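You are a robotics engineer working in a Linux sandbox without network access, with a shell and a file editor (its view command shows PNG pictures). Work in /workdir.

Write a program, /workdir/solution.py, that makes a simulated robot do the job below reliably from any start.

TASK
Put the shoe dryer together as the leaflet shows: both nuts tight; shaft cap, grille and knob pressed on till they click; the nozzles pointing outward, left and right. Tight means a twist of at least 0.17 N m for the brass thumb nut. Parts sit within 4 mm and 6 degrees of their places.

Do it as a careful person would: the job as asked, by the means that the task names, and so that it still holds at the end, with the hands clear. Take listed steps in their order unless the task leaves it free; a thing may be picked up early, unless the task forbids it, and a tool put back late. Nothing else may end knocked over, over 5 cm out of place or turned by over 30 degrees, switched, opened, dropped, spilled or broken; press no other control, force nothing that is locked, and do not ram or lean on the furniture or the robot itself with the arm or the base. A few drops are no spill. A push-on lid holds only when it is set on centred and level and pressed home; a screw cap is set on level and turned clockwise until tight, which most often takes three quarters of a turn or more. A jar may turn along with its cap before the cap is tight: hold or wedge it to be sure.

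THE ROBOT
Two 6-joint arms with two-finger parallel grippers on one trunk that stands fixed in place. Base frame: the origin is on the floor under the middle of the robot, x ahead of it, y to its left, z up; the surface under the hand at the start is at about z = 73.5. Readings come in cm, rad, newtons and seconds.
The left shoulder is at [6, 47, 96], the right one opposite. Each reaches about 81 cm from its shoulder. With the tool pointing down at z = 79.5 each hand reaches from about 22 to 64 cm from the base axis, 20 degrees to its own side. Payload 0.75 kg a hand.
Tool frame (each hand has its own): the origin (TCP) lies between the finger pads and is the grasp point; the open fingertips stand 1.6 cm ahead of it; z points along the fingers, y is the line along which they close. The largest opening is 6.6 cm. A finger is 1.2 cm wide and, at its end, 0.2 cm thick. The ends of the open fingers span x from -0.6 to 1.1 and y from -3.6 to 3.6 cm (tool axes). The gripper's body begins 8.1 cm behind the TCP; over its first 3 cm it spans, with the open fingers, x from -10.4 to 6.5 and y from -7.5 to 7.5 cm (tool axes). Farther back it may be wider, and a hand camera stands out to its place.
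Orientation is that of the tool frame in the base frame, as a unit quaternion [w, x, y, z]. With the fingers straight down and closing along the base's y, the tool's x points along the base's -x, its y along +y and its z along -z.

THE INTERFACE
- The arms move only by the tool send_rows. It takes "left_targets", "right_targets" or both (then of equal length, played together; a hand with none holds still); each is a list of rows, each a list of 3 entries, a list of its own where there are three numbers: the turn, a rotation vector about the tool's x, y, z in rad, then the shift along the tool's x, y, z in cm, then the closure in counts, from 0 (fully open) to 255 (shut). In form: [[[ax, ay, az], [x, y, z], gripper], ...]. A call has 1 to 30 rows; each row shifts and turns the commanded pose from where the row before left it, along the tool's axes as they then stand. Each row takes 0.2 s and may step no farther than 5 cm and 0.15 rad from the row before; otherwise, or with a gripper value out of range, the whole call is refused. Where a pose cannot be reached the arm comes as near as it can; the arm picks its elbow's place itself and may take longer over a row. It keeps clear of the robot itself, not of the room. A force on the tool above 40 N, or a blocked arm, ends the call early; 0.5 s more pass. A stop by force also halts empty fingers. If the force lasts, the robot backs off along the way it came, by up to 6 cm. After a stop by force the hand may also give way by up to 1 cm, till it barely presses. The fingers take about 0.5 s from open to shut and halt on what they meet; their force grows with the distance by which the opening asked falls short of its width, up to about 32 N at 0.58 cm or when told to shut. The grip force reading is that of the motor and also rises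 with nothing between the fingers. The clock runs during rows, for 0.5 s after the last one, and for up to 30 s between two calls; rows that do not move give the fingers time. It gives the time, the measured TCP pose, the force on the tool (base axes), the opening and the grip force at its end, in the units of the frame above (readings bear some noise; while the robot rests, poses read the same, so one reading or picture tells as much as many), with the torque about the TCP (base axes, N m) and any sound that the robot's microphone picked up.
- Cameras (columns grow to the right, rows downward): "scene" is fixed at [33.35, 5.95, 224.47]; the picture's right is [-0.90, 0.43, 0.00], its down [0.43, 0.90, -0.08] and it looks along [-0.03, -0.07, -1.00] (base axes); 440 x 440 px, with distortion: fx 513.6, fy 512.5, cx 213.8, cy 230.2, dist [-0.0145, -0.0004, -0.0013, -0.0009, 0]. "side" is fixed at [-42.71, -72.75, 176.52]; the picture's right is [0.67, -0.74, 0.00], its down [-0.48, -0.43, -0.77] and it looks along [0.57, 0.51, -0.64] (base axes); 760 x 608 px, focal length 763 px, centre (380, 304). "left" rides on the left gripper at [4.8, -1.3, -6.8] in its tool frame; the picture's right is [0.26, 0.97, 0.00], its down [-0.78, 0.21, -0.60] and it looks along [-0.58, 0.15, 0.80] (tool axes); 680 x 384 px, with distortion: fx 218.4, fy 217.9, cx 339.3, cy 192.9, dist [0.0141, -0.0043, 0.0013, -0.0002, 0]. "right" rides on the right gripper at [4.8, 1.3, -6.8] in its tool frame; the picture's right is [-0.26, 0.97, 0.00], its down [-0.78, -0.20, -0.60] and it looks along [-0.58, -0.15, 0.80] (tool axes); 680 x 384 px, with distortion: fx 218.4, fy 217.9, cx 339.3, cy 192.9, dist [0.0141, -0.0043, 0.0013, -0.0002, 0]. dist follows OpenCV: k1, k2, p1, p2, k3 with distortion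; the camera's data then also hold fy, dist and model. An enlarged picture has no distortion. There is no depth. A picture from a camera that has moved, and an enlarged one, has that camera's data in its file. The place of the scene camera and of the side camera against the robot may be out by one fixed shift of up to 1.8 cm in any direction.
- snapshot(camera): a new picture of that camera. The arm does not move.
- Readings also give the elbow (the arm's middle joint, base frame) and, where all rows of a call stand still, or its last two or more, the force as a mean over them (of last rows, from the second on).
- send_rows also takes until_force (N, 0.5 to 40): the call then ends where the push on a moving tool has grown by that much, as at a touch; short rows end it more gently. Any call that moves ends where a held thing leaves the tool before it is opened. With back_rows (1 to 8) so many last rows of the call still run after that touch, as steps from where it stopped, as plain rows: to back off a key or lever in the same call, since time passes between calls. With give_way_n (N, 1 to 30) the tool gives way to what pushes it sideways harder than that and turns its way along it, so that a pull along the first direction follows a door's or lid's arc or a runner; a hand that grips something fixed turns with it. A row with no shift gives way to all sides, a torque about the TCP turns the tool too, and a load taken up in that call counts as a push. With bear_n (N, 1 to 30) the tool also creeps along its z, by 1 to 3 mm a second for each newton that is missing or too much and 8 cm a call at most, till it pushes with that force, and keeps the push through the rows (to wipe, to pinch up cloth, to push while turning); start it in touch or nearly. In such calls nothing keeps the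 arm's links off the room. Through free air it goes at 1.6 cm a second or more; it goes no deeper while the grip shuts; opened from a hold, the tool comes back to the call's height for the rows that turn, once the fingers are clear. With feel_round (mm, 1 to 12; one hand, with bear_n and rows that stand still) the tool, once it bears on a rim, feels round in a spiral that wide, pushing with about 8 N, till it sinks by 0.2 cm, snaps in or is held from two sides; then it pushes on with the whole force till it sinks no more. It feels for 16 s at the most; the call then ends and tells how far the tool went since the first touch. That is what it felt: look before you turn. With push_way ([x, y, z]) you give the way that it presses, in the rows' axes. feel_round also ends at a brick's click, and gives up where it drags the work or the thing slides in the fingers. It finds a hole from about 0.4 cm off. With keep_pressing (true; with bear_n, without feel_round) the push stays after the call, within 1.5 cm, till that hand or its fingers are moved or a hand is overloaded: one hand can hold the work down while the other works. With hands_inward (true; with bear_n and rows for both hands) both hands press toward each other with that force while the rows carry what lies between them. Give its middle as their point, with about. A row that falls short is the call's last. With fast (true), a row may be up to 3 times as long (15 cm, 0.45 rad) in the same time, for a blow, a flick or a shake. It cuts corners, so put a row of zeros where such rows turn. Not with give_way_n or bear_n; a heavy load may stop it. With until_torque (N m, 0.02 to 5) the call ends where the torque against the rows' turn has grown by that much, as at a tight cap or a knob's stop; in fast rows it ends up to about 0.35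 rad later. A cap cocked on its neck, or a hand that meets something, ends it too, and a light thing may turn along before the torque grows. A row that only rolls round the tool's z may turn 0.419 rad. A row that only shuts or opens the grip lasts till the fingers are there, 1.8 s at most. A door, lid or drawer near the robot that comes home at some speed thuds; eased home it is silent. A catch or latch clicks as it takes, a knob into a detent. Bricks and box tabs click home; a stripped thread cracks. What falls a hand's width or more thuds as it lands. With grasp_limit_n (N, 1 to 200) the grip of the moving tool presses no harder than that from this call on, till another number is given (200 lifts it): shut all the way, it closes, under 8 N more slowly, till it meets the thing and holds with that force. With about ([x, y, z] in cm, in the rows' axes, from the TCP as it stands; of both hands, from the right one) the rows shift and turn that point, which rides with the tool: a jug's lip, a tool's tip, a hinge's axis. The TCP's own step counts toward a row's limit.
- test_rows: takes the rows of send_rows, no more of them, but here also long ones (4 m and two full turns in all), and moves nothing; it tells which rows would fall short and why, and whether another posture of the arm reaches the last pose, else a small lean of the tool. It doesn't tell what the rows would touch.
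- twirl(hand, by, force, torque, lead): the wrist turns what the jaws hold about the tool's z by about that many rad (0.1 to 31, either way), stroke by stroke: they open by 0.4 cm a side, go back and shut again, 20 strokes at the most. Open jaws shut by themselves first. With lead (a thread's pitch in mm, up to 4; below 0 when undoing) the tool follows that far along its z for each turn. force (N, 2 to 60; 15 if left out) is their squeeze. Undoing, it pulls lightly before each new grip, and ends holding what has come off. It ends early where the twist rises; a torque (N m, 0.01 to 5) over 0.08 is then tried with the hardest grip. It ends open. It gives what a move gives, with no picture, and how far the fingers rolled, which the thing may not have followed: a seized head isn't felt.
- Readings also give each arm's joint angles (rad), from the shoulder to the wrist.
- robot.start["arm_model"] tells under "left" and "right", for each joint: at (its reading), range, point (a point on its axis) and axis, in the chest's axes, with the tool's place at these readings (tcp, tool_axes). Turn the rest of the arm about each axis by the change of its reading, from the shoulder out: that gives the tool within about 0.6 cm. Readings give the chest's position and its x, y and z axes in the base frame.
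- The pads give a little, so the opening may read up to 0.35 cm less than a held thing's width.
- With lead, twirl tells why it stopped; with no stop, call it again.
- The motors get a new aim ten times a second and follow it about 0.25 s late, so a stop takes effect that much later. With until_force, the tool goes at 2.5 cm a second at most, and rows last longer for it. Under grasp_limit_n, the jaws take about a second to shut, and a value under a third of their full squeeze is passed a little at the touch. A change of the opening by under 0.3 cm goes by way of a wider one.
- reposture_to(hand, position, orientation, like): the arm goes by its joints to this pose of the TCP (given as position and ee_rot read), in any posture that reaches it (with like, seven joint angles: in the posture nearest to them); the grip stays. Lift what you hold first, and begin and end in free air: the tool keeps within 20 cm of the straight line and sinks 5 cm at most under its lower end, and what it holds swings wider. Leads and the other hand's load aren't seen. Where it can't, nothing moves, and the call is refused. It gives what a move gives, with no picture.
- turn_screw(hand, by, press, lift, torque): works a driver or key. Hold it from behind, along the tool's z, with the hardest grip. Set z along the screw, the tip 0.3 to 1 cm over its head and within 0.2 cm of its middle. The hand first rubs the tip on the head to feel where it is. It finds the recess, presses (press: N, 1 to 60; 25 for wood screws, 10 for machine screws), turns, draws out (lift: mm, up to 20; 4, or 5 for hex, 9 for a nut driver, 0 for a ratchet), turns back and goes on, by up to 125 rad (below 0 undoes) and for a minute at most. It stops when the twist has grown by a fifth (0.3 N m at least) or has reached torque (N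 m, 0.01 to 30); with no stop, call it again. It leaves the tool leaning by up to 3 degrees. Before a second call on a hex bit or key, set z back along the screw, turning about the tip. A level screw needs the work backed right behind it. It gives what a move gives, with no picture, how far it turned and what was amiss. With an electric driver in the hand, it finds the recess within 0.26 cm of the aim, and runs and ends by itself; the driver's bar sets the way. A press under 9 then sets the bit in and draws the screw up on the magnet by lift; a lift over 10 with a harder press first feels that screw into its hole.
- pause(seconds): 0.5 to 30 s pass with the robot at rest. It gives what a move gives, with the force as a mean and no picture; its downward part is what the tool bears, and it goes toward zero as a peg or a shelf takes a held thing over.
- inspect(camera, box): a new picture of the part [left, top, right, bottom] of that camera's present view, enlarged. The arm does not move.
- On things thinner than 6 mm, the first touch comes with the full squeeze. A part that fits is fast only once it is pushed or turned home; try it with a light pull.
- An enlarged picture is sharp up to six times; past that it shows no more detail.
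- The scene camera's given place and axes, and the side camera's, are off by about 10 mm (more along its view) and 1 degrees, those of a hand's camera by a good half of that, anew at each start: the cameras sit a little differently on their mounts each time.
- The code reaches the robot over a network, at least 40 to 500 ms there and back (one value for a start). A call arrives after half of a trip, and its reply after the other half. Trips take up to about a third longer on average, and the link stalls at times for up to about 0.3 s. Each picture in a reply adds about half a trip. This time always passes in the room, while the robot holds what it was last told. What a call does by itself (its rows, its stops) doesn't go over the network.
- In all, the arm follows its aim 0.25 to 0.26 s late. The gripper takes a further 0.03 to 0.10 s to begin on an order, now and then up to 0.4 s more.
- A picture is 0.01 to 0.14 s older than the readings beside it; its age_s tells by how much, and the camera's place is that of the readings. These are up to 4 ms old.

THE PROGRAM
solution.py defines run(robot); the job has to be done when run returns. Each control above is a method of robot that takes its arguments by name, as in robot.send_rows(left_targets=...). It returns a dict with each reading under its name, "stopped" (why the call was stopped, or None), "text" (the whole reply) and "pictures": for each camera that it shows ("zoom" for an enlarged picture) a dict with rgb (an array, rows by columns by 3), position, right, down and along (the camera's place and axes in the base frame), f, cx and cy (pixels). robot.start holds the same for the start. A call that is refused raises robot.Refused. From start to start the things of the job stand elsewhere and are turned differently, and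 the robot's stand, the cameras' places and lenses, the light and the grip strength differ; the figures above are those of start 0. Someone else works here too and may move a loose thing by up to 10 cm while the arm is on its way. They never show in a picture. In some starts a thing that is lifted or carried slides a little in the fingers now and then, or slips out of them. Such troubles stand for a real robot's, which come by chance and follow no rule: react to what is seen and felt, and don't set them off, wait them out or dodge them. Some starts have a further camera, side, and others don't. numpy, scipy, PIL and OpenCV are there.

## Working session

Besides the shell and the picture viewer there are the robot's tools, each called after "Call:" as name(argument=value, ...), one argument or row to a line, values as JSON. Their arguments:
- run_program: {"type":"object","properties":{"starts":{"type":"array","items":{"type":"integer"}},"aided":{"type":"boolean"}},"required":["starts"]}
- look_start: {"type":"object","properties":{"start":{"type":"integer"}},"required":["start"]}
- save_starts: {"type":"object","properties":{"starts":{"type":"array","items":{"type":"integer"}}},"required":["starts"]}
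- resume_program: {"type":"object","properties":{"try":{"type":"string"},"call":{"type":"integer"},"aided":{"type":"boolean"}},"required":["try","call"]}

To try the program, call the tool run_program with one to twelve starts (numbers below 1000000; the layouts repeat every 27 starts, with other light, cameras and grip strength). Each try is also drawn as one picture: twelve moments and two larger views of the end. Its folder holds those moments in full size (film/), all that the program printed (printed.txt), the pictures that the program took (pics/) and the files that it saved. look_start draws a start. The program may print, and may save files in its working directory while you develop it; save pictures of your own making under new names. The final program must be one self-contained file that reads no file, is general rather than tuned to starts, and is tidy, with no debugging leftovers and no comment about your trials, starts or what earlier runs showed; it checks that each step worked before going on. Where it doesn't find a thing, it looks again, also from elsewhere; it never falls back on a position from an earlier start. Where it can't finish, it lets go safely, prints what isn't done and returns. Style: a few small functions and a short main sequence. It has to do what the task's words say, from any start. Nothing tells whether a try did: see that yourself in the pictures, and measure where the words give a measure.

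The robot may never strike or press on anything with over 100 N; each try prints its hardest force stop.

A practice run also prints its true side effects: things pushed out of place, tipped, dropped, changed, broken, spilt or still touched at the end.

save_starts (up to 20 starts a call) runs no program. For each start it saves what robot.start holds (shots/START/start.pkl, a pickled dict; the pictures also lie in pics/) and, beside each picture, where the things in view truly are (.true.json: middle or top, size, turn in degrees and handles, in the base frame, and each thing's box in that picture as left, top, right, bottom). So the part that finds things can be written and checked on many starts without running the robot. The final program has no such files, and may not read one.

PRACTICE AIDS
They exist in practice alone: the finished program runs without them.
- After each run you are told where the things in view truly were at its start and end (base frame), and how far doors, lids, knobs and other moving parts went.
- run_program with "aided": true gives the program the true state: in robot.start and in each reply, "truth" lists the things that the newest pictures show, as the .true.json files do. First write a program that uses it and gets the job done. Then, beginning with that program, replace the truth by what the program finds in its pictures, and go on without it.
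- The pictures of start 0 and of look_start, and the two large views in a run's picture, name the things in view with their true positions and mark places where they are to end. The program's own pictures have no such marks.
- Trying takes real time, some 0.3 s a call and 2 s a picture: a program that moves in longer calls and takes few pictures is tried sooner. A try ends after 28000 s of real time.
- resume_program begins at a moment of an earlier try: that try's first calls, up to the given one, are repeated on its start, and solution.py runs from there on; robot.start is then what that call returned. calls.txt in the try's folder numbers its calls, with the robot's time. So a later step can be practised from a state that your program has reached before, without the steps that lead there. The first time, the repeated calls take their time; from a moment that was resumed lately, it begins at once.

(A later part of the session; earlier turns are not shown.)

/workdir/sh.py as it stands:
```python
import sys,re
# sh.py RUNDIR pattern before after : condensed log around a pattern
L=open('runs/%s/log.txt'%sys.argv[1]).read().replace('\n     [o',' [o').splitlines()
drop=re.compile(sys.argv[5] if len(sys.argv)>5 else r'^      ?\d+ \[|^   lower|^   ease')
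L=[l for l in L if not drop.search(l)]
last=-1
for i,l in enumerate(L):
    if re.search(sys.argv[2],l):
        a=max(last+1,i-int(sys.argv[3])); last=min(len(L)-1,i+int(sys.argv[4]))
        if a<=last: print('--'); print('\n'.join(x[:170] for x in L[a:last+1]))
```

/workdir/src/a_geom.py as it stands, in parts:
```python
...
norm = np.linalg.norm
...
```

View /workdir/v/a.png

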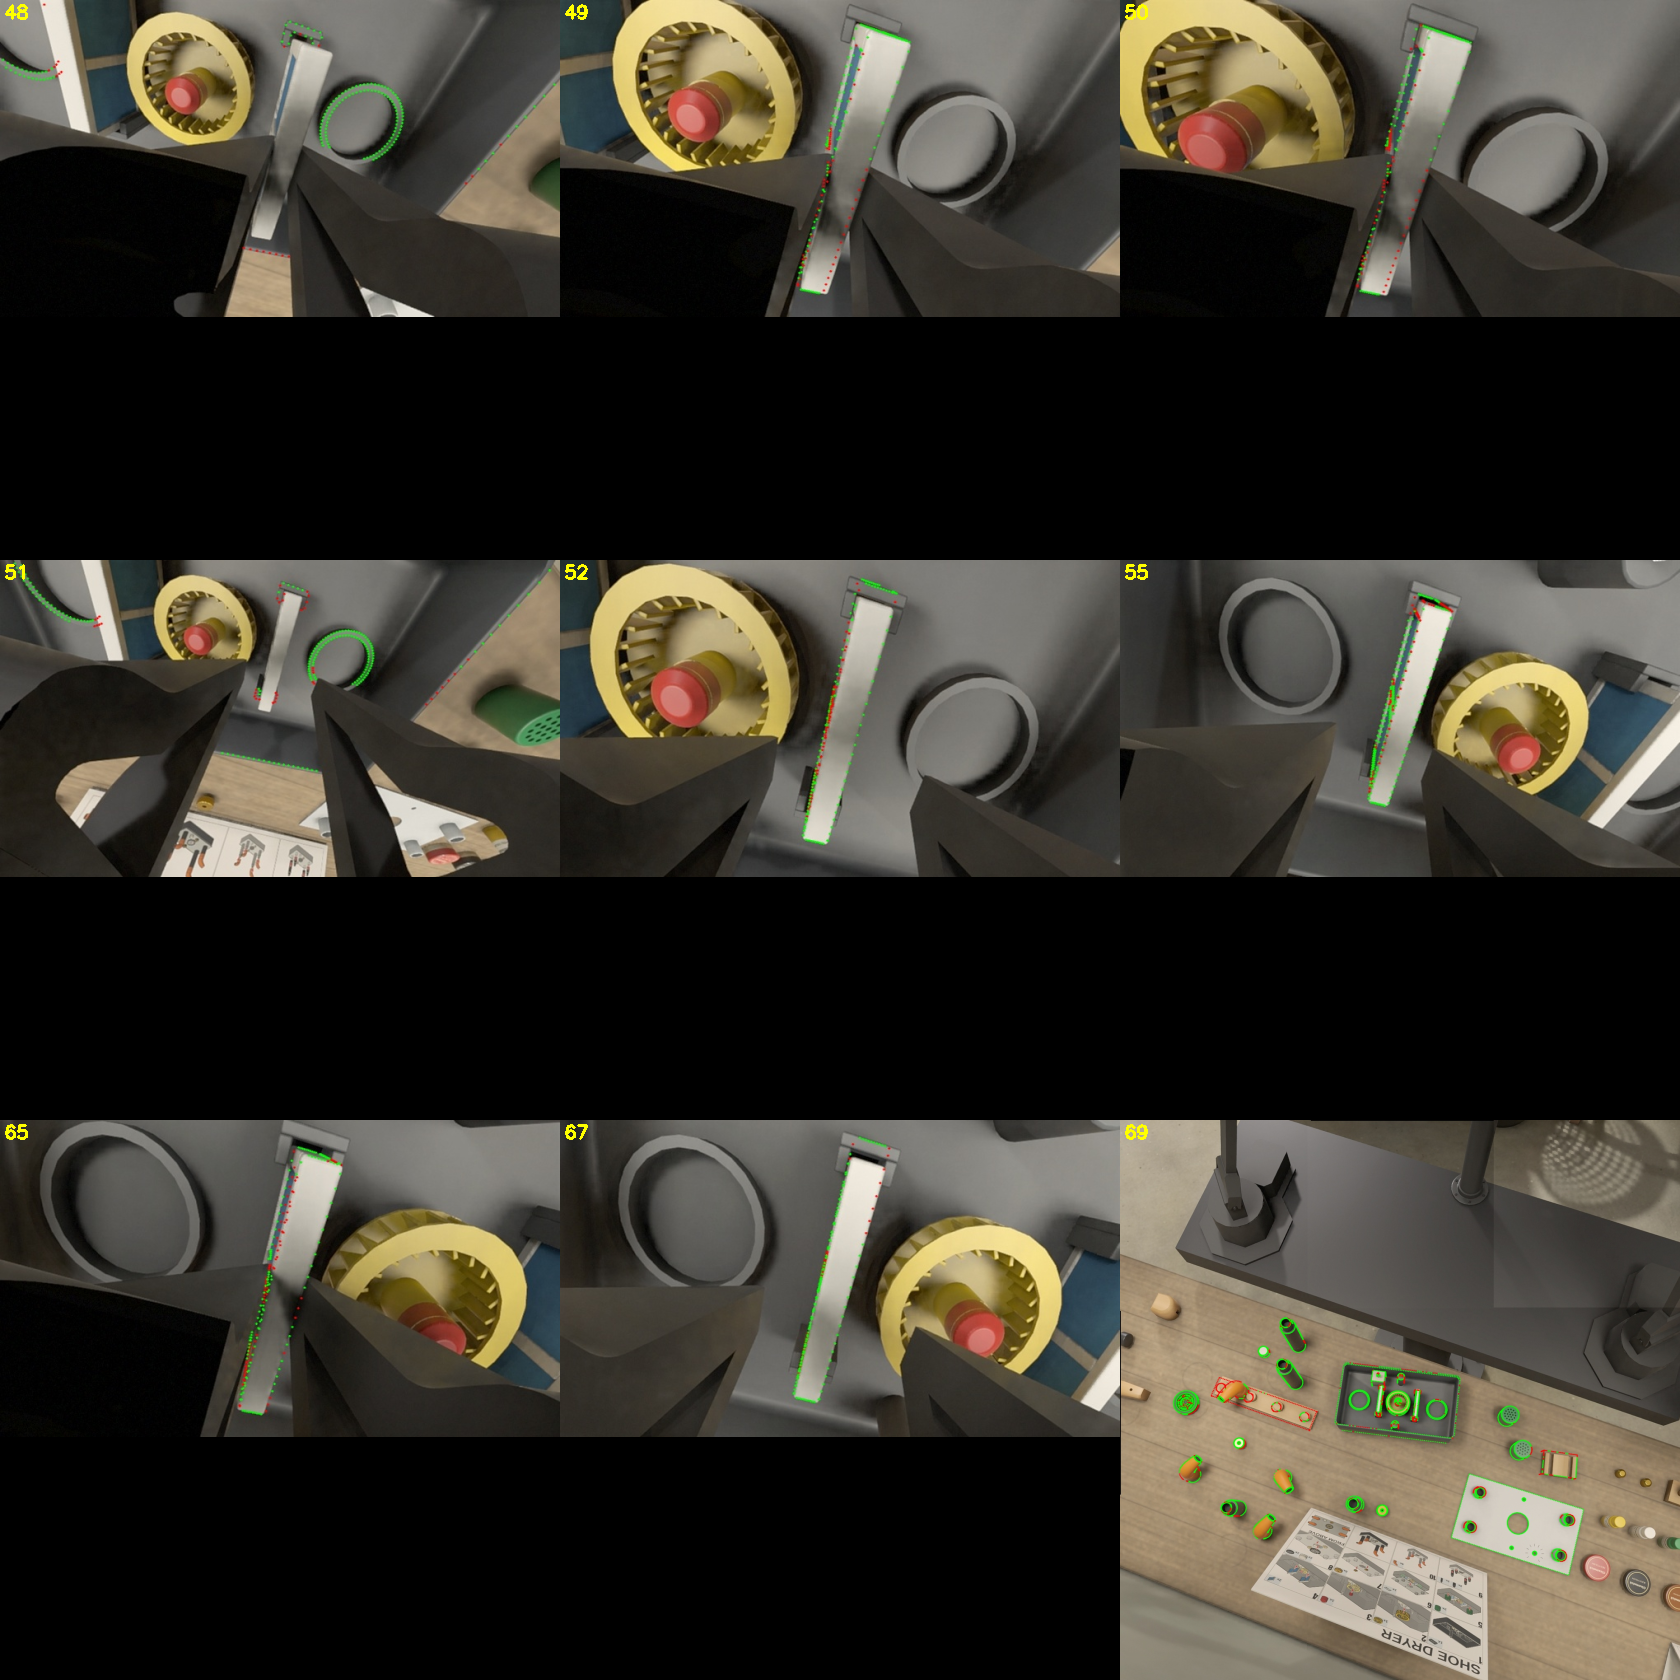

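```bash
cd /workdir && python sh.py 030_start55 "filter does not go in" 24 3 | cut -c1-150 | head -34; grep -n "^MOVE\|Trouble\|== done" runs/030_start55/log.txt | sed -n 5,16p | cut -c1-140
```

```text
--
  housing 0.65 345 [ 0.01 -0.01  0.  ] [ 0.01 -0.15 -0.09] [o084] c354
  hold 0.57 245 0.67 [ 0.15 -0.03 -0.13  0.14  1.01  0.09] [o085] c355
  seat 0.65 345 [ 0. -0.  0.] load off [-0.48 -0.02  5.5   0.06  4.29  0.54] [o086] c355
  hold 0.57 248 0.67 [-0.18  0.02  0.18  0.04 -1.36 -0.18] [o087] c357
  seat 0.65 296 [-0.05  0.04  0.  ] load off [ 0.2  -0.16  3.96 -0.   -1.24 -0.06] [o088] c357
  hold 0.59 249 0.67 [ 0.09  0.01 -0.1  -0.15  1.43 -0.04] [o089] c383
   press 6 0.48 [-2.1  4.6  5.9] [ 0.17  1.64  0.33 -0.32  0.27  0.05]
   press 8 0.48 [  4.4 -10.4   9.4] [ 0.21  1.84  1.07 -0.15  0.7   0.33]
   press 10 0.45 [-5.4  8.8  8.7] [ 0.06  1.45  0.48 -0.47 -0.71  0.29]
   press 12 0.45 [ 4.9 -8.2 12.4] [ 0.11  2.06  1.34 -0.61  0.86  0.3 ]
  hold 0.51 249 0.67 [-0.71  0.   -0.05  0.11 -1.43 -0.23] [o090] c394
   in 0.66 [-0.02  0.02  1.  ]
  housing 0.66 351 [-0.06  0.04 -0.01] [0.18 0.3  0.08] [o091] c396
  hold 0.53 238 0.67 [ 0.37 -0.04  0.35  0.03 -0.08  0.54] [o092] c397
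  seat 0.66 352 [-0.02  0.02 -0.04] load off [ 0.06  0.03  5.38 -0.48 -0.89 -0.47] [o093] c397
  hold 0.57 247 0.67 [ 0.3   0.02 -0.27  0.03  0.39 -0.43] [o094] c399
  seat 0.69 264 [ 0.01 -0.01  0.04] load off [-0.54  0.39  3.63  0.36  0.65  0.81] [o095] c399
  hold 0.57 247 0.67 [-0.06  0.    0.04  0.    0.11  0.11] [o096] c409
   press 6 0.41 [ 0.2 -3.4  8.5] [ 0.07  0.54  3.12 -0.03 -0.88  0.22]
   press 8 0.41 [-0.5  2.   6.6] [-0.06  0.39  2.92 -0.3  -1.23  0.33]
   press 10 0.39 [ 0.9 -0.7 11.3] [ 0.03  0.97  2.7  -0.45 -0.31  0.4 ]
   press 12 0.4 [-4.2  7.3  5.9] [ 0.06  1.01  2.68 -0.4  -0.47  0.39]
  hold 0.5 250 0.67 [-0.63  0.02 -0.05 -0.06 -1.73 -0.01] [o097] c421
   in 0.58 [-0.03  0.02  1.  ]
Trouble: the filter does not go in
  travel left [42.35 40.85 81.13] risk 1.3 39
  hold 0.53 247 0.67 [ 0.5  -0.01  0.17  0.64  2.12  0.23] [o098] c425
  track filter 0.56 286 [ 0.01 -0.13  0.03] [ 0.43 -0.04  0.13] [o099] c435
--
  hold 0.62 216 0.67 [-0.04  0.    0.12  0.35 -0.07 -0.36] [o118] c510
  seat 0.7 529 [-0.02 -0.02 -0.05] load off [ 0.07  0.2   5.73 -0.9  -0.64 -0.87] [o119] c510
  hold 0.62 216 0.67 [ 0.03 -0.   -0.11 -0.09  0.04  0.01] [o120] c512
  seat 0.74 466 [-0.02 -0.04  0.06] load off [ 0.06 -0.04  4.11 -0.37 -0.1   0.16] [o121] c512
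150:MOVE fan right True 1.7 [ 33.25 -43.31  75.35] [ 0.01  0.   -1.  ] [41.47 -7.56 75.5 ]
200:== done fan call 192 cpu 90 wall 507
201:MOVE cap right True 3.0 [29.98 -2.85 75.45] [ 0.12 -0.   -0.99] [41.43 -7.65 77.7 ]
243:== done cap call 226 cpu 94 wall 546
244:MOVE filter left True 16.1 [34.24 30.92 79.07] [ 0.25 -0.07 -0.97] [41.77 -3.41 74.1 ]
501:Trouble: the filter does not go in
534:MOVE filter left True 16.0 [41.76 40.15 78.87] [ 0.18  0.18 -0.97] [41.57 -3.31 74.1 ]
721:Trouble: the filter does not go in
750:MOVE filter left True 21.7 [42.   40.24 79.08] [ 0.35  0.36 -0.87] [41.67 -3.33 74.1 ]
966:MOVE filter right True 9.2 [42.05 -3.52 79.  ] [ 0. -0. -1.] [ 41.15 -11.88  74.1 ]
1021:== done filter call 811 cpu 181 wall 1160
1022:MOVE filter left True 14.9 [35.85 34.96 78.8 ] [-0.36  0.1  -0.93] [41.62 -3.46 74.1 ]
```

```bash
cd /workdir && D='^      ?\d+ \[|^   lower|AUDIT|found'; python sh.py 030_start43 "pot is not in the fingers" 12 1 "$D" | cut -c1-150;  python sh.py 030_start43 "fingers do not get round" 9 0 "$D" | cut -c1-150 | head -32; python sh.py 030_start36 "lid is not in the fingers" 12 1 "$D" | cut -c1-150; python sh.py 030_start38 "lid is not in the fingers" 12 1 "$D" | cut -c1-150
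```

```text
--
  housing 0.59 393 [ 0.03 -0.06 -0.06] [ 0.44 -0.3   0.06] [o081] c353
  track filter 0.62 277 [ 0.03 -0.07 -0.15] [-0.45 -0.37 -0.29] [o082] c354
  FINAL filter False [ 0.03 -0.03  0.19 -0.    0.26 -0.69]
== done filter call 354 cpu 129 wall 732
MOVE pot left True 1.7 [43.62 57.16 77.04] [-0.01  0.12 -0.99] [37.65  0.51 74.25]
  travel left [43.68 56.62 82.52] risk 0.7 19
  track pot 0.62 134 [0.33 0.23 0.15] [-0.05  0.14 -1.49] [o083] c356
  track pot 0.63 133 [-0.02  0.01  0.1 ] [ 0.06  0.   -3.57] [o084] c358
   ease 1.45 left 0.03 [2.  0.7 1.9] None
  at pick [-0.01 -0.02 -0.02]
  hold 0.21 133 3.85 [-0.02  0.12 -0.04 -0.72 -0.15  0.2 ] [o085] c364
  travel left [37.73  0.24 81.72] risk 0.9 27
Trouble: the pot is not in the fingers
  travel left [ 24.  66. 106.] risk 0.9 26
--
  track short tube 0.68 192 [ 0.2  -0.19 -0.29] [ 1.55  0.64 -0.3 ] [o258] c1135
  FINAL short tube False [ 0.26 -0.15 -0.26  0.29  0.07 -0.  ]
== done short tube call 1135 cpu 258 wall 1898
MOVE nozzle right True 11.0 [ 66.16 -22.06  76.25] [ 0.55 -0.2  -0.81] [41.14 19.06 92.  ]
  travel right [ 63.42 -21.06  81.28] risk 0.9 26
  track nozzle 0.67 137 [ 0.15 -0.13 -0.51] [-6.05 -2.74 -1.45] [o259] c1137
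  track nozzle 0.68 130 [-0.1  -0.   -0.04] [ 0.27 -0.91  0.64] [o260] c1139
   ease 2.11 left 0.74 [0.  1.1 3.2] stopped in row 5 (right hand): the force
   ease 0.74 left 0.87 [-4.8 -3.8  1.7] stopped in row 2 (right hand): the force
Trouble: the fingers do not get round the nozzle
--
  travel right [ 24. -66. 106.] risk 0.9 26
  housing 0.67 243 [ 0.02  0.01 -0.  ] [ 0.01 -0.02  0.01] [o261] c1154
MOVE nozzle right True 11.0 [ 65.58 -22.42  75.94] [ 0.56 -0.2  -0.81] [41.14 19.06 92.  ]
  travel right [ 62.81 -21.42  80.96] risk 0.9 26
  track nozzle 0.68 189 [-0.12 -0.08 -0.42] [-5.75 -5.03 -0.54] [o263] c1157
  track nozzle 0.64 138 [ 0.07 -0.06 -0.02] [-1.21 -0.72 -0.73] [o264] c1159
   ease 1.42 left 0.94 [4.2 4.6 4.1] stopped in row 3 (right hand): the force
   ease 0.94 left 0.72 [4.  4.  2.6] stopped in row 2 (right hand): the force
Trouble: the fingers do not get round the nozzle
--
  travel right [ 24. -66. 106.] risk 0.9 26
  housing 0.67 243 [ 0.02  0.01 -0.  ] [ 0.01 -0.02  0.  ] [o265] c1175
MOVE nozzle right True 12.2 [ 64.73 -23.24  75.78] [ 0.6  -0.18 -0.78] [41.14 19.06 92.  ]
  travel right [ 61.89 -22.4   80.49] risk 0.9 26
  track nozzle 0.62 125 [-0.09 -0.22 -0.65] [-6.32 -0.33 -3.1 ] [o267] c1178
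  track nozzle 0.61 131 [ 0.05  0.01 -0.04] [-2.6  -2.91 -1.17] [o268] c1180
   ease 1.59 left 1.27 [5.1 6.  2.9] stopped in row 4 (right hand): the force
   ease 1.27 left 1.14 [5.2 3.4 1.2] stopped in row 3 (right hand): the force
Trouble: the fingers do not get round the nozzle
--
--
== done pot call 400 cpu 141 wall 794
MOVE lid left True 1.9 [38.86 30.98 75.1 ] [-0.01  0.12 -0.99] [32.73 -0.73 79.7 ]
  travel left [37.63  0.03 86.31] risk 1.1 32
  housing 0.47 658 [-0.12 -0.12  0.07] [-0.98  0.67 -0.03] [o098] c403
  travel left [38.93 30.26 81.96] risk 1.3 38
  track lid 0.7 479 [-0.13  0.13 -0.15] [-0.42  0.18  0.1 ] [o099] c406
  track lid 0.69 483 [0.02 0.02 0.01] [-0.02  0.   -0.11] [o100] c408
   ease 1.6 left 0.06 [ 1.5 -0.5  1.5] None
  at pick [0.01 0.03 0.05]
  hold 0.75 359 5.09 [-0.05  0.02  0.05  0.11 -0.22  0.19] [o101] c414
  travel left [37.64 -0.06 86.25] risk 2.1 58
    TEXT 415 heard: thud
Trouble: the lid is not in the fingers
  travel left [ 24.  66. 106.] risk 0.8 22
--
  FINAL pot False [-0.   -0.1  -0.05 -0.31  0.09 -0.  ]
== done pot call 914 cpu 470 wall 1971
MOVE lid left True 2.6 [45.37 20.64 75.28] [ 0.02 -0.26 -0.97] [35.46 -9.15 79.7 ]
  travel left [30.53 -8.99 86.48] risk 0.2 5
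  housing 0.59 566 [ 0.13  0.12 -0.03] [ 0.55 -0.08 -0.2 ] [o239] c916
  travel left [45.22 22.54 83.37] risk 0.5 13
  track lid 0.77 485 [-0.17  0.09  0.01] [-0.15 -0.2   0.07] [o240] c918
  track lid 0.77 477 [-0.05 -0.01 -0.02] [-0.13  0.04  0.04] [o241] c920
   ease 1.83 left 0.1 [-2.2  1.3  1.8] None
  at pick [-0.06 -0.07  0.06]
  hold 0.76 339 5.07 [ 0.11 -0.05 -0.06 -0.3  -0.43  0.11] [o242] c926
  travel left [30.57 -9.17 86.38] risk 0.7 16
Trouble: the lid is not in the fingers
  travel left [ 35.5    0.59 100.65] risk 0.2 5
```

```bash
cd /workdir && cat > sl.py <<'E'
import sys,re,glob,numpy as np
for f in sorted(glob.glob('runs/%s_start*/log.txt'%sys.argv[1])):
    out=[];kind=None;k=0;prev=''
    for l in open(f):
        if l.startswith('MOVE'): kind=' '.join(l.split('[')[0].split()[1:-3]);k=0
        if l.startswith('  hold'):
            v=np.array(l.split('[')[1].split(']')[0].split(),float); s=float(l.split()[1]); k+=1
            if s<0.4 or abs(v[3:]).max()>5 or k>1 and abs(v[:3]).max()>0.75: out.append('%s#%d%s %.2f %s'%(kind,k,'P' if prev.strip()[:4] in('pres','lowe') else '',s,np.round(v,1).tolist()))
        if 'not in the fingers' in l: out.append('LOST '+kind)
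        if '[o' not in l: prev=l
    print(f.split('/')[1]); [print('    ',o) for o in out[:14]]
E
python sl.py 030
```

```text
030_start29
     nozzle#3 0.77 [0.2, -0.0, -0.0, -0.2, 21.8, -0.9]
     nozzle#4P 0.64 [0.1, 0.0, -0.0, -0.3, 10.7, 0.8]
030_start34
     long tube#1 0.31 [-0.4, 0.2, -0.3, -2.3, -3.7, -3.2]
     long tube#6P 0.33 [-0.3, -0.2, -0.2, -0.0, -1.4, 0.1]
     nozzle#1 0.63 [-0.2, -0.3, -0.3, 1.5, -1.2, -5.1]
030_start36
     knob#2 0.52 [-0.5, 0.0, -0.2, -0.7, -31.7, -0.3]
     LOST lid
     nozzle#1 0.72 [-1.1, -0.1, -0.5, 3.4, -33.9, -3.6]
030_start38
     pot#8P 0.47 [0.3, -0.0, -0.3, 0.4, 6.4, -0.7]
     LOST lid
030_start40
     LOST lid
     long tube#1 0.37 [-0.0, -0.0, -0.2, 0.1, -0.1, 0.3]
030_start41
     knob#2 0.39 [0.0, 0.0, -0.0, -0.0, 0.4, -0.0]
030_start43
     pot#1 0.21 [-0.0, 0.1, -0.0, -0.7, -0.2, 0.2]
     LOST pot
     nozzle#4 0.79 [-0.2, -0.0, 0.2, 0.0, -10.2, -0.2]
     nozzle#6 0.75 [-0.1, 0.0, 0.0, -0.1, -5.1, 0.0]
     nozzle#8P 0.43 [-0.8, 0.2, 1.2, 0.0, -42.9, -0.7]
     nozzle#9 0.37 [-0.0, -0.3, -0.5, -1.0, -2.2, 1.6]
030_start49
     knob#2 0.44 [-0.0, 0.0, -0.2, 2.3, -12.7, -0.0]
     knob#4P 0.57 [0.0, -0.0, 0.1, -1.0, 5.6, -0.1]
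030_start52
     knob#2 0.32 [-0.0, -0.0, 0.0, -0.6, 0.5, 0.0]
     knob#3 0.38 [0.0, 0.0, -0.0, 0.1, -0.2, -0.0]
030_start55
     knob#2 0.53 [-0.6, -0.1, 0.1, 4.8, -21.4, 2.6]
```

```bash
cd /workdir && cat src/i_cell.py
```

```text
# ---------------------------------------------------------------- looking round and getting about

ON_TABLE = doubt((3, 3, 0.05), (0.1, 0.1, 6))


def mosaic(robot, name):
    """A fixed camera's view at three times its size, put together from enlarged parts."""
    height, width = robot.start["pictures"][name]["rgb"].shape[:2]
    w, h = width // 3 + 2, height // 3 + 2
    tiles = [robot.inspect(camera=name, box=[u, v, u + w, v + h])["pictures"]["zoom"]
             for u in (0, (width - w) // 2, width - w) for v in (0, (height - h) // 2, height - h)]
    whole = dict(tiles[0], rgb=np.zeros((3 * height, 3 * width, 3), np.uint8), f=3 * robot.start["pictures"][name]["f"])
    whole["cx"], whole["cy"] = (tiles[0][c] * whole["f"] / tiles[0]["f"] for c in ("cx", "cy"))
    for tile in tiles:
        k = whole["f"] / tile["f"]
        place = np.array([[k, 0, whole["cx"] - k * tile["cx"]], [0, k, whole["cy"] - k * tile["cy"]]])
        cv2.warpAffine(tile["rgb"], place, (3 * width, 3 * height), whole["rgb"], cv2.INTER_LINEAR, cv2.BORDER_TRANSPARENT)
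    return whole


def gazes(target, distances):
    """Tool poses that point at a place from above."""
    return np.array([pose(target, about_z(way * DEG) @ about_y(lean * DEG) @ about_z(spin * DEG) @ DOWNWARD) @ pose((0, 0, -far))
                     for far in distances for lean in (0, 15, 30, 45) for way in range(0, 360 if lean else 1, 30)
                     for spin in range(0, 360, 30)])


class Cell:
    """The robot at its bench."""

    def __init__(self, robot):
        self.robot, self.calibration = robot, Calibration(robot.start)
        self.arms = {side: Arm(robot, side, self.calibration) for side in SIDES}
        self.bench, self.busy, self.edge = Bench(self.calibration.chains), None, None

    def rest_pose(self, arm):
        """A pose aside, or farther back where the arm would hide much of the table from the scene camera."""
        eye, table = self.calibration.mounts["scene"][:3, 3], table_grid(3, (20, 70), (-51, 52)).reshape(-1, 3)
        near, far = (pose((x, math.copysign(y, arm.chain.shoulder[1]), 106), DOWNWARD) for x, y in ((24, 66), (2, 80)))
        hidden = [np.any([hull.hides(table, eye) for hull in arm.hulls(arm.chain.joints(T))], 0).mean() for T in (near, far)]
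        return far if hidden[0] > hidden[1] + 0.015 else near

    def use(self, side):
        """Hand out one arm, with the other out of its way; with no side, both are."""
        if self.busy not in (None, side):
            self.travel(self.arms[self.busy], self.rest_pose(self.arms[self.busy]))
        self.busy = side
        return self.arms.get(side)

    def rising(self, arm, T, height):
        """Joint angles from T upward, drawn in where the arm's reach ends."""
        path = []
        for rise in np.arange(2, height + 1, 2):
            P = raised(T, rise)
            wrist = arm.chain.wrist(P)
            if wrist[2] > 48:
                break
            most = math.sqrt(max(58.5, norm(arm.chain.wrist(T))) ** 2 - wrist[2] ** 2)
            path.append(arm.joints_for(shifted(P, np.r_[wrist[:2] * min(0, most / norm(wrist[:2]) - 1), 0])))
        return path

    def travel(self, arm, T):
        """Go to T up, across and down, by the roomiest way."""
        terrain = self.bench.terrain(arm.load)
        points = hand_points(round(arm.width, 1))
        if arm.load:
            points = np.r_[points, carry(arm.held, np.r_[arm.load.shape.corners, arm.load.shape.edges[::6, :3]])]

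        def risk(path, spare):
            if not path:
                return 0
            tools = np.array([arm.tool(q) for q in path])
            room = terrain.clearance(carry_all(tools, points) - spare * UP)
            room[terrain.clearance(arm.chain.forearm(tools)) < 2.6] = -1
            return np.where(room < 0, 50, 1 / (room + 0.2) - 0.26).sum() + 0.03 * len(path)

        ups, downs = ([[q] + self.rising(arm, P, h) for h in (0, 4, 8, 12, 18, 24)]
                      for q, P in ((arm.q, arm.tool()), (arm.joints_for(T), T)))
        ups, downs = ([(risk(path[1:], 0), path) for path in paths] for paths in (ups, downs))
        ways = []
        for (up_risk, up), (down_risk, down) in itertools.product(ups, downs):
            across = steps_between(up[-1], down[-1], STRIDE)
            ways.append((up_risk + down_risk + risk(up[-1:] + across, 2.5), up[1:] + across + down[-2::-1]))
        cost, path = min(ways, key=lambda way: way[0])
        print("  travel", arm.side, T[:3, 3], "risk", round(cost, 1), len(path))  #dbg
        stopped = arm.follow(path)
        if stopped:
            raise Trouble(f"the {arm.side} arm was stopped: {stopped}")

    def screened(self, view, *without):
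        """The view, knowing what else stands in it."""
        view.blockers += [hull for thing in self.bench.things if thing not in without for hull in thing.hulls()]
        return view

    def shift_housing(self, T):
        """Take T as the housing's pose; what is fitted goes with it."""
        change = T @ inv(self.bench.housing.T)
        for thing in self.bench.things:
            if thing.slot or thing.kind == "housing":
                thing.T = change @ thing.T

    def landmark(self, view):
        """The shape that the housing shows by now, and the view to see it in."""
        lid = [thing for thing in self.bench.all("lid") if thing.slot]
        return SHAPES["closed housing" if lid else "housing"], self.screened(view, self.bench.housing, *lid)

    def fit_housing(self, view, reach, unsure):
        """The housing's pose in a view: near where it was or, failing that, up to reach cm away."""
        (shape, view), T = self.landmark(view), self.bench.housing.T
        fit = locate(shape, [view], T, unsure, 1.0)
        if fit.score < 0.5 and reach:
            fits = [refine(shape, [view], S, S, unsure) for _, S in distinct(view.best_slides(shape, T, reach), 6)]
            fit = max([fit] + fits, key=lambda f: f.score * (f.count > 0.6 * fit.count) + 0.04 * (f is fit))
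        print("  housing", round(fit.score, 2), fit.count, offset(fit.T, T)[:3], offset(fit.T, T)[3:] / DEG)  #dbg
        show(view, (shape, fit.T))  #dbg
        return fit

    def sight_housing(self, arm, reach):
        """Improve the calibration and the housing's place from the hand camera's view; tell how
        far off the housing was: not at all where too little of it shows, endlessly where it is gone."""
        view, T = arm.look(), self.bench.housing.T
        fit = self.fit_housing(view, reach, doubt(0.7, 1) if self.calibration.settled else doubt(3, 5))
        if fit.count < 100 or fit.score < 0.35:
            return np.inf if fit.count > 200 else 0.0
        self.calibration.see_housing(arm.side, arm.q, view, fit)
        self.shift_housing(self.calibration.housing())
        arm.note(arm.reply)
        return norm(offset(fit.T, T) * (1, 1, 1, 10, 10, 10))

    def study_housing(self, side):
        """Look at the whole housing in postures that differ widely, till two views agree."""
        arm, offs = self.use(side), []
        for _ in range(6):
            tools = gazes(carry(self.bench.housing.T, (0, 0, 4)), (20, 25))
            spins = arm.chain.joints(tools)[:, 5]
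            cost = efforts(arm.chain, raised(tools, -6), self.bench.terrain(arm.load), OPEN)
            cost += arm.chain.strain(tools) + 0.5 * abs(spins - arm.q[5])
            cost += sum(3 * np.exp(-((spins - spin) / 0.9) ** 2) for spin, _ in offs)
            self.travel(arm, tools[cost.argmin()])
            offs.append((arm.q[5], self.sight_housing(arm, 12)))
            if len(offs) > 1 and 0 < offs[-1][1] < 0.8:
                return
        raise Trouble(f"the {side} hand's camera does not find the housing")

    def keep_sight(self, arm):
        """Tell whether the housing is where it was; if not, go and find it anew."""
        steady = self.sight_housing(arm, 3) < 1.2
        if not steady:
            self.study_housing(arm.side)
        return steady

    def overview(self):
        """The scene camera's view, with the arms out of it."""
        self.use(None)
        blockers = PLATFORM.hulls + [hull for arm in self.arms.values() for hull in arm.hulls(arm.q)]
        view = Survey(mosaic(self.robot, "scene"), self.calibration.camera("scene"), blockers)
        view.edge = self.edge = self.edge or view.table_edge()
        view.ghosts = self.bench.ghosts
        view.dump = dict(rgb=view.rgb, f=view.f, cx=view.centre[0], cy=view.centre[1])  #dbg
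        return view

    def calibrate(self):
        """Find the housing, and tune the cameras and both arms on it."""
        self.calibration.forget()
        self.bench.things = []
        for arm in self.arms.values():
            arm.find_fingers()
        view = self.overview()
        T = next(iter(view.take("housing", 1)), None)
        if T is None:
            T = self.search("housing").T
        self.calibration.doubt_housing(0, 0, T)
        view.blockers = []
        self.calibration.see_housing("scene", None, view, refine(SHAPES["housing"], [view], T, T, doubt(1, 1)))
        self.bench.things = [Thing("housing", T)]
        for side in reversed(SIDES):
            self.study_housing(side)
        self.calibration.settled = True

    def take_stock(self):
        """Find the loose things on the table anew, keeping hidden ones; tell whether the housing is where it was."""
        bench, view = self.bench, self.overview()
        former = [thing for thing in bench.loose() if not bench.on_housing(thing)]
        bench.things = [thing for thing in bench.things if thing not in former]
        fit = self.fit_housing(view, 12, ON_TABLE)
        change = offset(fit.T, bench.housing.T)
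        moved = fit.score > 0.25 and (norm(change[:2]) > 0.8 or abs(change[5]) > 2 * DEG)
        if moved:
            self.calibration.doubt_housing(1.0, 2 * DEG, fit.T)
            self.shift_housing(self.calibration.housing())
        view.claim([hull for thing in bench.things if thing.kind not in ("rack", "stand") for hull in thing.hulls()])
        for kind in list(KINDS)[1:]:
            if bench.missing(kind):
                bench.things += [Thing(kind, T) for T in view.take(kind, bench.missing(kind))]
            if kind == "lid":
                view.claim_backdrop()
        for thing in sorted(former, key=lambda t: view.free(carry(t.T, t.shape.body)).mean()):
            if bench.missing(thing.kind) and all(norm(thing.middle() - t.middle()) > 2.5 for t in bench.all(thing.kind)):
                bench.things.append(thing)
        bench.furnish()
        audit(self, view)  #dbg
        view.claim([hull for thing in bench.things for hull in thing.hulls()])
        bench.ground, bench.table = view.clutter(bench.grid)
        return not moved

    def start(self):
        """Take the arms aside, calibrate on a housing that stays put meanwhile, and find the parts."""
        for arm in self.arms.values():
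            arm.swing(raised(arm.tool(), 6))
            arm.swing(self.rest_pose(arm))
        for _ in range(3):
            self.calibrate()
            if self.take_stock():
                break

    def approach(self, tools, width, *without):
        """Bring a hand, opened this wide, a little over the handiest of these poses; tell the arm and that pose."""
        terrain = self.bench.terrain(*without)
        costs = {side: efforts(arm.chain, tools, terrain, width) + arm.chain.strain(raised(tools, 3))
                 + 0.5 * (side != self.busy) for side, arm in self.arms.items()}
        side = min(costs, key=lambda side: costs[side].min())
        if costs[side].min() == np.inf:
            raise Trouble("no hand gets to the place")
        arm, tool = self.use(side), tools[costs[side].argmin()]
        arm.closure = closure_for(width)
        self.travel(arm, raised(tool, 3))
        return arm, tool

    def peer(self, place, distances):
        """Bring a hand's camera over a place; tell the arm."""
        return self.approach(gazes(place - 3 * UP, distances) @ pose((distances[0] / 5, 0, 0)), OPEN)[0]

    def scan(self, arm, kind, near, level=0.0):
        """Look for one more thing of this kind in the hand camera's view, at a level over the table."""
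        view = self.screened(arm.look(kind=Survey), *[t for t in self.bench.things if level and t.kind in ("housing", "lid")])
        view.claim(view.blockers)
        view.edge, view.level, view.ghosts = self.edge, level, self.bench.ghosts
        found = [Thing(kind, T) for T in view.take(kind, 1, near)]
        show(view, *[(t.shape, t.T) for t in found])  #dbg
        self.bench.things += found
        self.bench.furnish()
        return found

    def search(self, kind):
        """Go over the whole table with the hands' cameras for a thing that the fixed one does not show."""
        for x, y in [(32, 0), (34, 24), (34, 46), (56, 36), (56, 10), (56, -16), (56, -42), (34, -50), (34, -26)]:
            place = np.array([x, y, TABLE])
            for thing in self.scan(self.peer(place, (18, 24, 30)), kind, (place, 24)):
                return thing
        raise Trouble(f"no {kind} is to be seen")
```

```bash
cd /workdir && for f in runs/02[2-9]*/log.txt runs/030*/log.txt; do grep -A22 "^MOVE lid" $f | grep -v "\[o\|ease\|track\|housing\|seat\|^     " | awk -v f=$f '/^MOVE lid/{if(s)print s; s=f" "$0; sub(/runs\//,"",s); sub(/\/log.txt MOVE lid/,"",s); h=0;t=0} /hold/{if(!h++)s=s" | "$2" w"$4" "$5$6" "$7" "$8} /travel/{if(h&&!t++)s=s" n"$NF} /not in the f/{s=s" LOST"} END{print s}'; done | cut -c1-200 | grep . ; grep -n "hold\|o[0-9]" runs/030_start55/log.txt | grep -B3 -A2 "\-21.4"; grep -n "hold\|o[0-9]" runs/030_start36/log.txt | grep -B2 -A1 "\-31.[67]";  grep -n "hold\|o[0-9]" runs/030_start49/log.txt | grep -B2 -A1 "\-12.7"
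```

```text
022_start27 left True 2.4 [43.91 26.22 75.3 ] [ 0.02 -0.26 -0.97] [38.81 -4.99 79.7 ] | 0.75 w5.08 [0.05 -0.06 0.08 n18
022_start27 right True 1.6 [33.87 -5.24 81.33] [-0.   -0.01 -1.  ] [38.71 -4.88 79.7 ] | 0.69 w5.07 [-0.01-0.05 -0.01 0.13 n4
022_start35 left True 2.4 [52.13 26.98 75.07] [ 0.    0.26 -0.97] [35.67 -3.28 79.7 ] | 0.81 w5.09 [0.08 -0. 0. n48
022_start53 left True 2.1 [53.03 34.84 75.09] [ 0.03  0.12 -0.99] [41.99 -3.99 79.7 ] | 0.77 w5.09 [0.1 -0.09 0.04 n19
029_start28 left True 4.0 [46.77 22.8  74.95] [ 0.06 -0.5  -0.87] [ 41.48 -11.43  79.7 ] | 0.8 w5.09 [-0.15-0.06 -0.03 -0.17 n18
029_start31 left True 3.4 [52.93 17.75 75.05] [-0.06 -0.37 -0.93] [39.35 -9.25 79.7 ] | 0.73 w5.07 [0.03 -0.16 0.04 n49
029_start46 left True 1.2 [47.19 40.63 75.14] [-0. -0. -1.] [39.42  6.22 79.7 ] | 0.77 w5.1 [-0.010.14 -0.02 -0.12 n16
029_start47 left True 1.2 [41.89 32.13 75.13] [ 0. -0. -1.] [30.65 -1.38 79.7 ] | 0.76 w5.1 [0.02 0.11 0.04 n17
030_start29 left True 1.2 [50.67 38.42 75.15] [-0.  0. -1.] [37.11  7.16 79.7 ] | 0.74 w5.09 [-0.-0.07 -0.05 -0.16 n20
030_start34 left True 1.3 [44.72 37.13 75.15] [-0. -0. -1.] [33.58  2.15 79.7 ] | 0.76 w5.09 [-0.04-0.01 -0.11 0.23 n45
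030_start36 left True 1.9 [38.86 30.98 75.1 ] [-0.01  0.12 -0.99] [32.73 -0.73 79.7 ] | 0.75 w5.09 [-0.050.02 0.05 0.11 n58 LOST
030_start36 left True 2.1 [38.08 31.4  75.1 ] [-0.01  0.12 -0.99] [32.71 -0.76 79.7 ] | 0.76 w5.07 [-0.050.05 0.05 -0.27 n55
030_start38 left True 2.6 [45.37 20.64 75.28] [ 0.02 -0.26 -0.97] [35.46 -9.15 79.7 ] | 0.76 w5.07 [0.11 -0.05 -0.06 n16 LOST
030_start40 left True 1.2 [51.33 39.33 75.15] [ 0.  0. -1.] [38.76  8.64 79.7 ] | 0.76 w5.09 [0.05 -0.03 0. n15 LOST
030_start40 left True 1.2 [47.61 36.96 75.15] [ 0.  0. -1.] [38.83  8.61 79.7 ] | 0.79 w5.08 [0.07 -0.04 0.05 n14
030_start41 left True 3.8 [49.61 20.06 75.32] [ 0.   -0.37 -0.93] [ 36.51 -10.7   79.7 ] | 0.71 w5.09 [0.23 0.05 0.11 n16
030_start43 left True 1.3 [51.6  45.42 75.14] [-0. -0. -1.] [36.48  9.61 79.7 ] | 0.77 w5.06 [-0.01-0.12 -0.02 0.07 n41
030_start49 left True 1.2 [46.   17.67 75.14] [ 0. -0. -1.] [36.62 -4.7  79.7 ] | 0.76 w5.06 [0.06 0.08 0.06 n25
030_start52 left True 3.7 [55.77 26.41 75.02] [-0.01 -0.37 -0.93] [41.45 -7.66 79.7 ] | 0.74 w5.06 [0. -0.2 -0.07 n19
030_start55 left True 2.9 [46.7  22.56 75.02] [ 0.04 -0.37 -0.93] [41.45 -7.67 79.7 ] | 0.74 w5.06 [-0.08-0.04 0.11 -0.27 n15
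1559:  hold 0.67 117 2.3 [ 0.03 -0.04  0.06 -0.27  0.32 -0.17]
1560:     [o313] c1346
1563:     [o314] c1348
1564:  hold 0.53 113 2.3 [ -0.55  -0.14   0.06   4.8  -21.44   2.6 ]
1565:     [o315] c1349
1568:  hold 0.66 76 2.3 [ 0.11  0.01 -0.16  0.01  2.22  0.24]
120:  hold 0.55 123 2.31 [-0.04  0.   -0.   -0.25 -1.64 -0.08]
121:     [o023] c118
123:  hold 0.52 116 2.28 [ -0.54   0.02  -0.19  -0.73 -31.68  -0.31]
124:     [o024] c121
```

```bash
cd /workdir && rm -f v/a.png; cat > mm.py <<'E'
import sys,cv2,numpy as np
# mm.py W COLS run:n,n,n run:n,n ... -> v/a.png (all tiles cropped/padded to 16:9)
W,C=int(sys.argv[1]),int(sys.argv[2]); H=W*385//680; ims=[]
for a in sys.argv[3:]:
    r,ns=a.split(':')
    for n in ns.split(','):
        im=cv2.imread('runs/%s/o/%03d.jpg'%(r,int(n))); k=min(W/im.shape[1],H/im.shape[0]); im=cv2.resize(im,None,fx=k,fy=k,interpolation=cv2.INTER_AREA)
        t=np.zeros((H,W,3),'u1'); t[:min(H,im.shape[0]),:min(W,im.shape[1])]=im[:H,:W]; cv2.putText(t,r.split('start')[1]+':'+n,(2,16),0,.6,(0,255,255),2); ims.append(t)
while len(ims)%C: ims.append(ims[0]*0)
cv2.imwrite('v/a.png',np.vstack([np.hstack(ims[i:i+C]) for i in range(0,len(ims),C)]))
E
grep "hold\|o[0-9]" runs/030_start49/log.txt | grep -B3 -A1 " \-12.6\| \-12.7"; python mm.py 540 3 030_start55:313,315,316 030_start36:23,24,25 030_start43:84,85 030_start36:101
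```

```text
  hold 0.43 123 2.27 [-0.   -0.16  0.01  0.52 -0.32 -0.13]
     [o160] c766
     [o161] c769
  hold 0.44 122 2.27 [ -0.04   0.    -0.2    2.31 -12.66  -0.03]
     [o162] c770grep: warning: stray \ before -
grep: warning: stray \ before -
```

View /workdir/v/a.png

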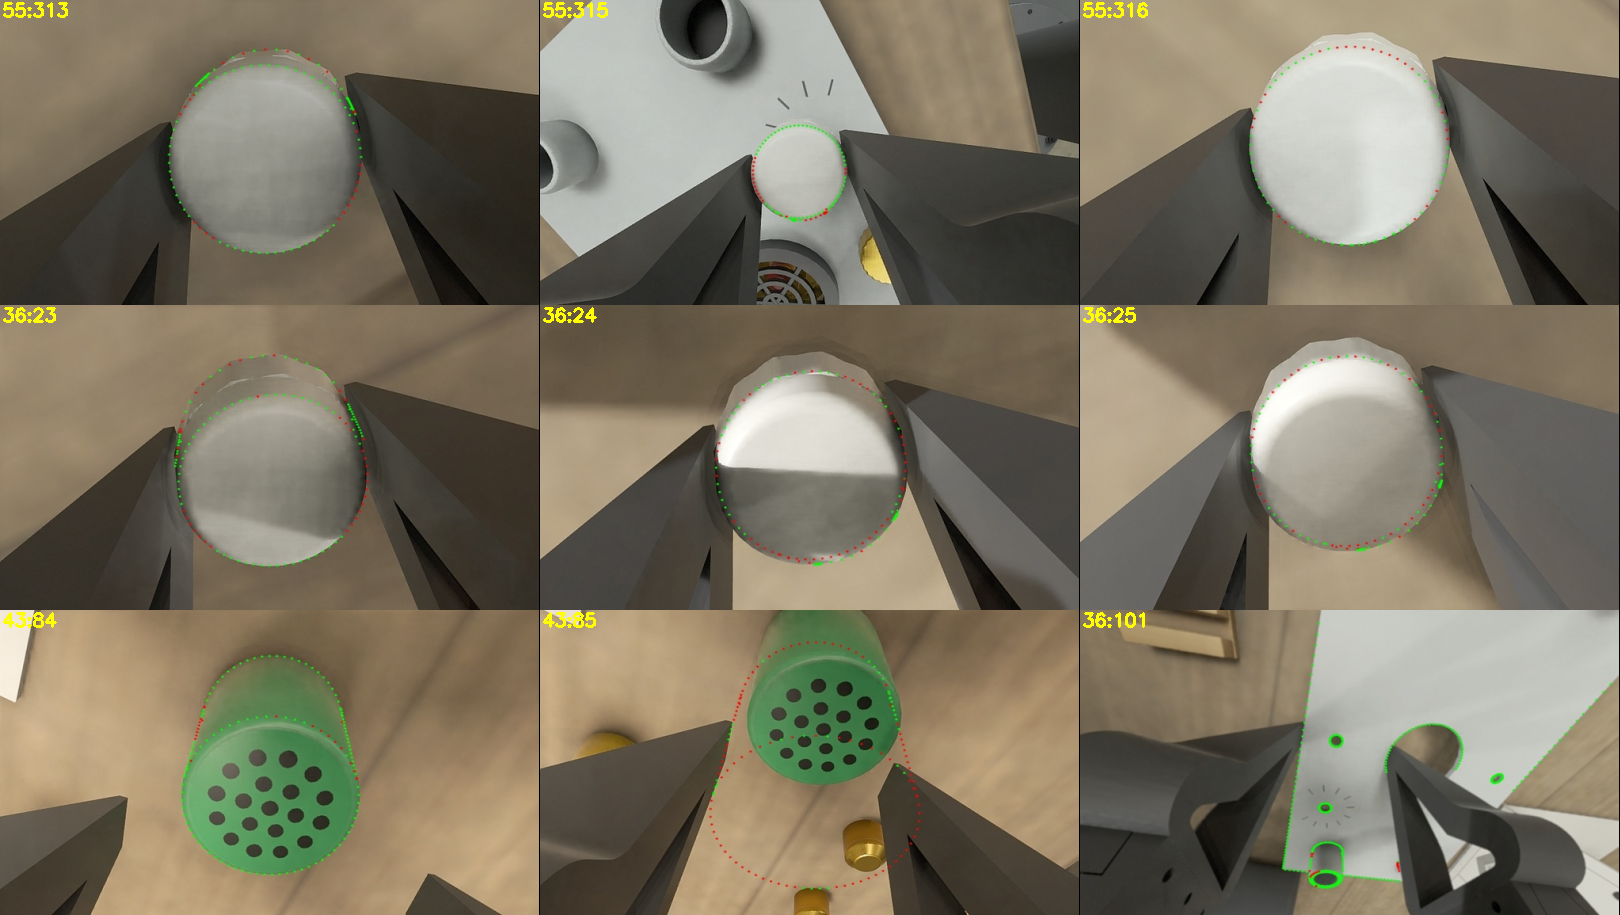

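```bash
cd /workdir && cat > sl2.py <<'E'
import sys,re,glob,numpy as np
for f in sorted(sum([glob.glob('runs/%s_start*/log.txt'%a) for a in sys.argv[1:]],[])):
    out=[];kind=None;k=0;prev='';n=0
    for l in open(f):
        if l.startswith('MOVE'): kind=' '.join(l.split('[')[0].split()[1:-3]);k=0;n+=1
        if l.startswith('  hold'):
            v=np.array(l.split('[')[1].split(']')[0].split(),float); s=float(l.split()[1]); k+=1
            if k in(1,2) and (v[2]>0.2 or k==2 and np.linalg.norm(v[:3])>0.25): out.append('%d%s#%d%s'%(n,kind,k,np.round(v[[0,2,4]],1).tolist()))
        if 'not in the fingers' in l: out.append('%dLOST '%n+kind)
    print(f.split('/')[1],n,' '.join(out).replace(', ',','))
E
python sl2.py 029 030
```

```text
029_start28 25 
029_start31 21 4filter#1[-0.0,0.2,-1.7] 4filter#2[-0.3,0.2,0.4] 20nozzle#2[0.2,0.2,3.8]
029_start46 24 4filter#2[-0.3,0.2,-3.0] 9nut#1[0.0,0.2,1.3] 16short tube#2[-0.1,0.2,0.6] 19nozzle#1[0.2,0.4,-1.8]
029_start47 22 
030_start29 29 17long tube#1[-0.4,0.2,-3.4] 28nozzle#1[-0.2,0.2,-4.5]
030_start34 29 3filter#2[0.1,0.2,1.1] 5filter#2[-0.5,0.4,-1.8] 14long tube#2[-0.5,-0.2,-2.2]
030_start36 28 4knob#2[-0.5,-0.2,-31.7] 7filter#2[-0.0,0.2,0.1] 9pot#2[-0.0,0.2,-0.3] 11LOST lid 17knob#2[0.2,-0.2,-2.4] 19long tube#1[0.1,0.4,0.6]
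030_start38 14 2nut#1[-0.1,0.2,1.8] 8filter#2[0.1,0.5,-0.6] 9filter#2[-0.0,0.3,0.4] 14LOST lid
030_start40 23 10LOST lid
030_start41 26 22nozzle#2[-0.0,0.2,-2.3]
030_start43 37 11LOST pot
030_start49 20 
030_start52 26 
030_start55 27 9filter#1[0.0,0.3,-0.9] 10filter#2[0.0,0.3,1.2] 18knob#2[-0.6,0.1,-21.4]
```

```bash
cd /workdir && rm -f v/a.png; python mm.py 540 3 030_start55:88,90,92,97 030_start43:260,268,233 030_start52:70,71
```

```text
(no output)
```

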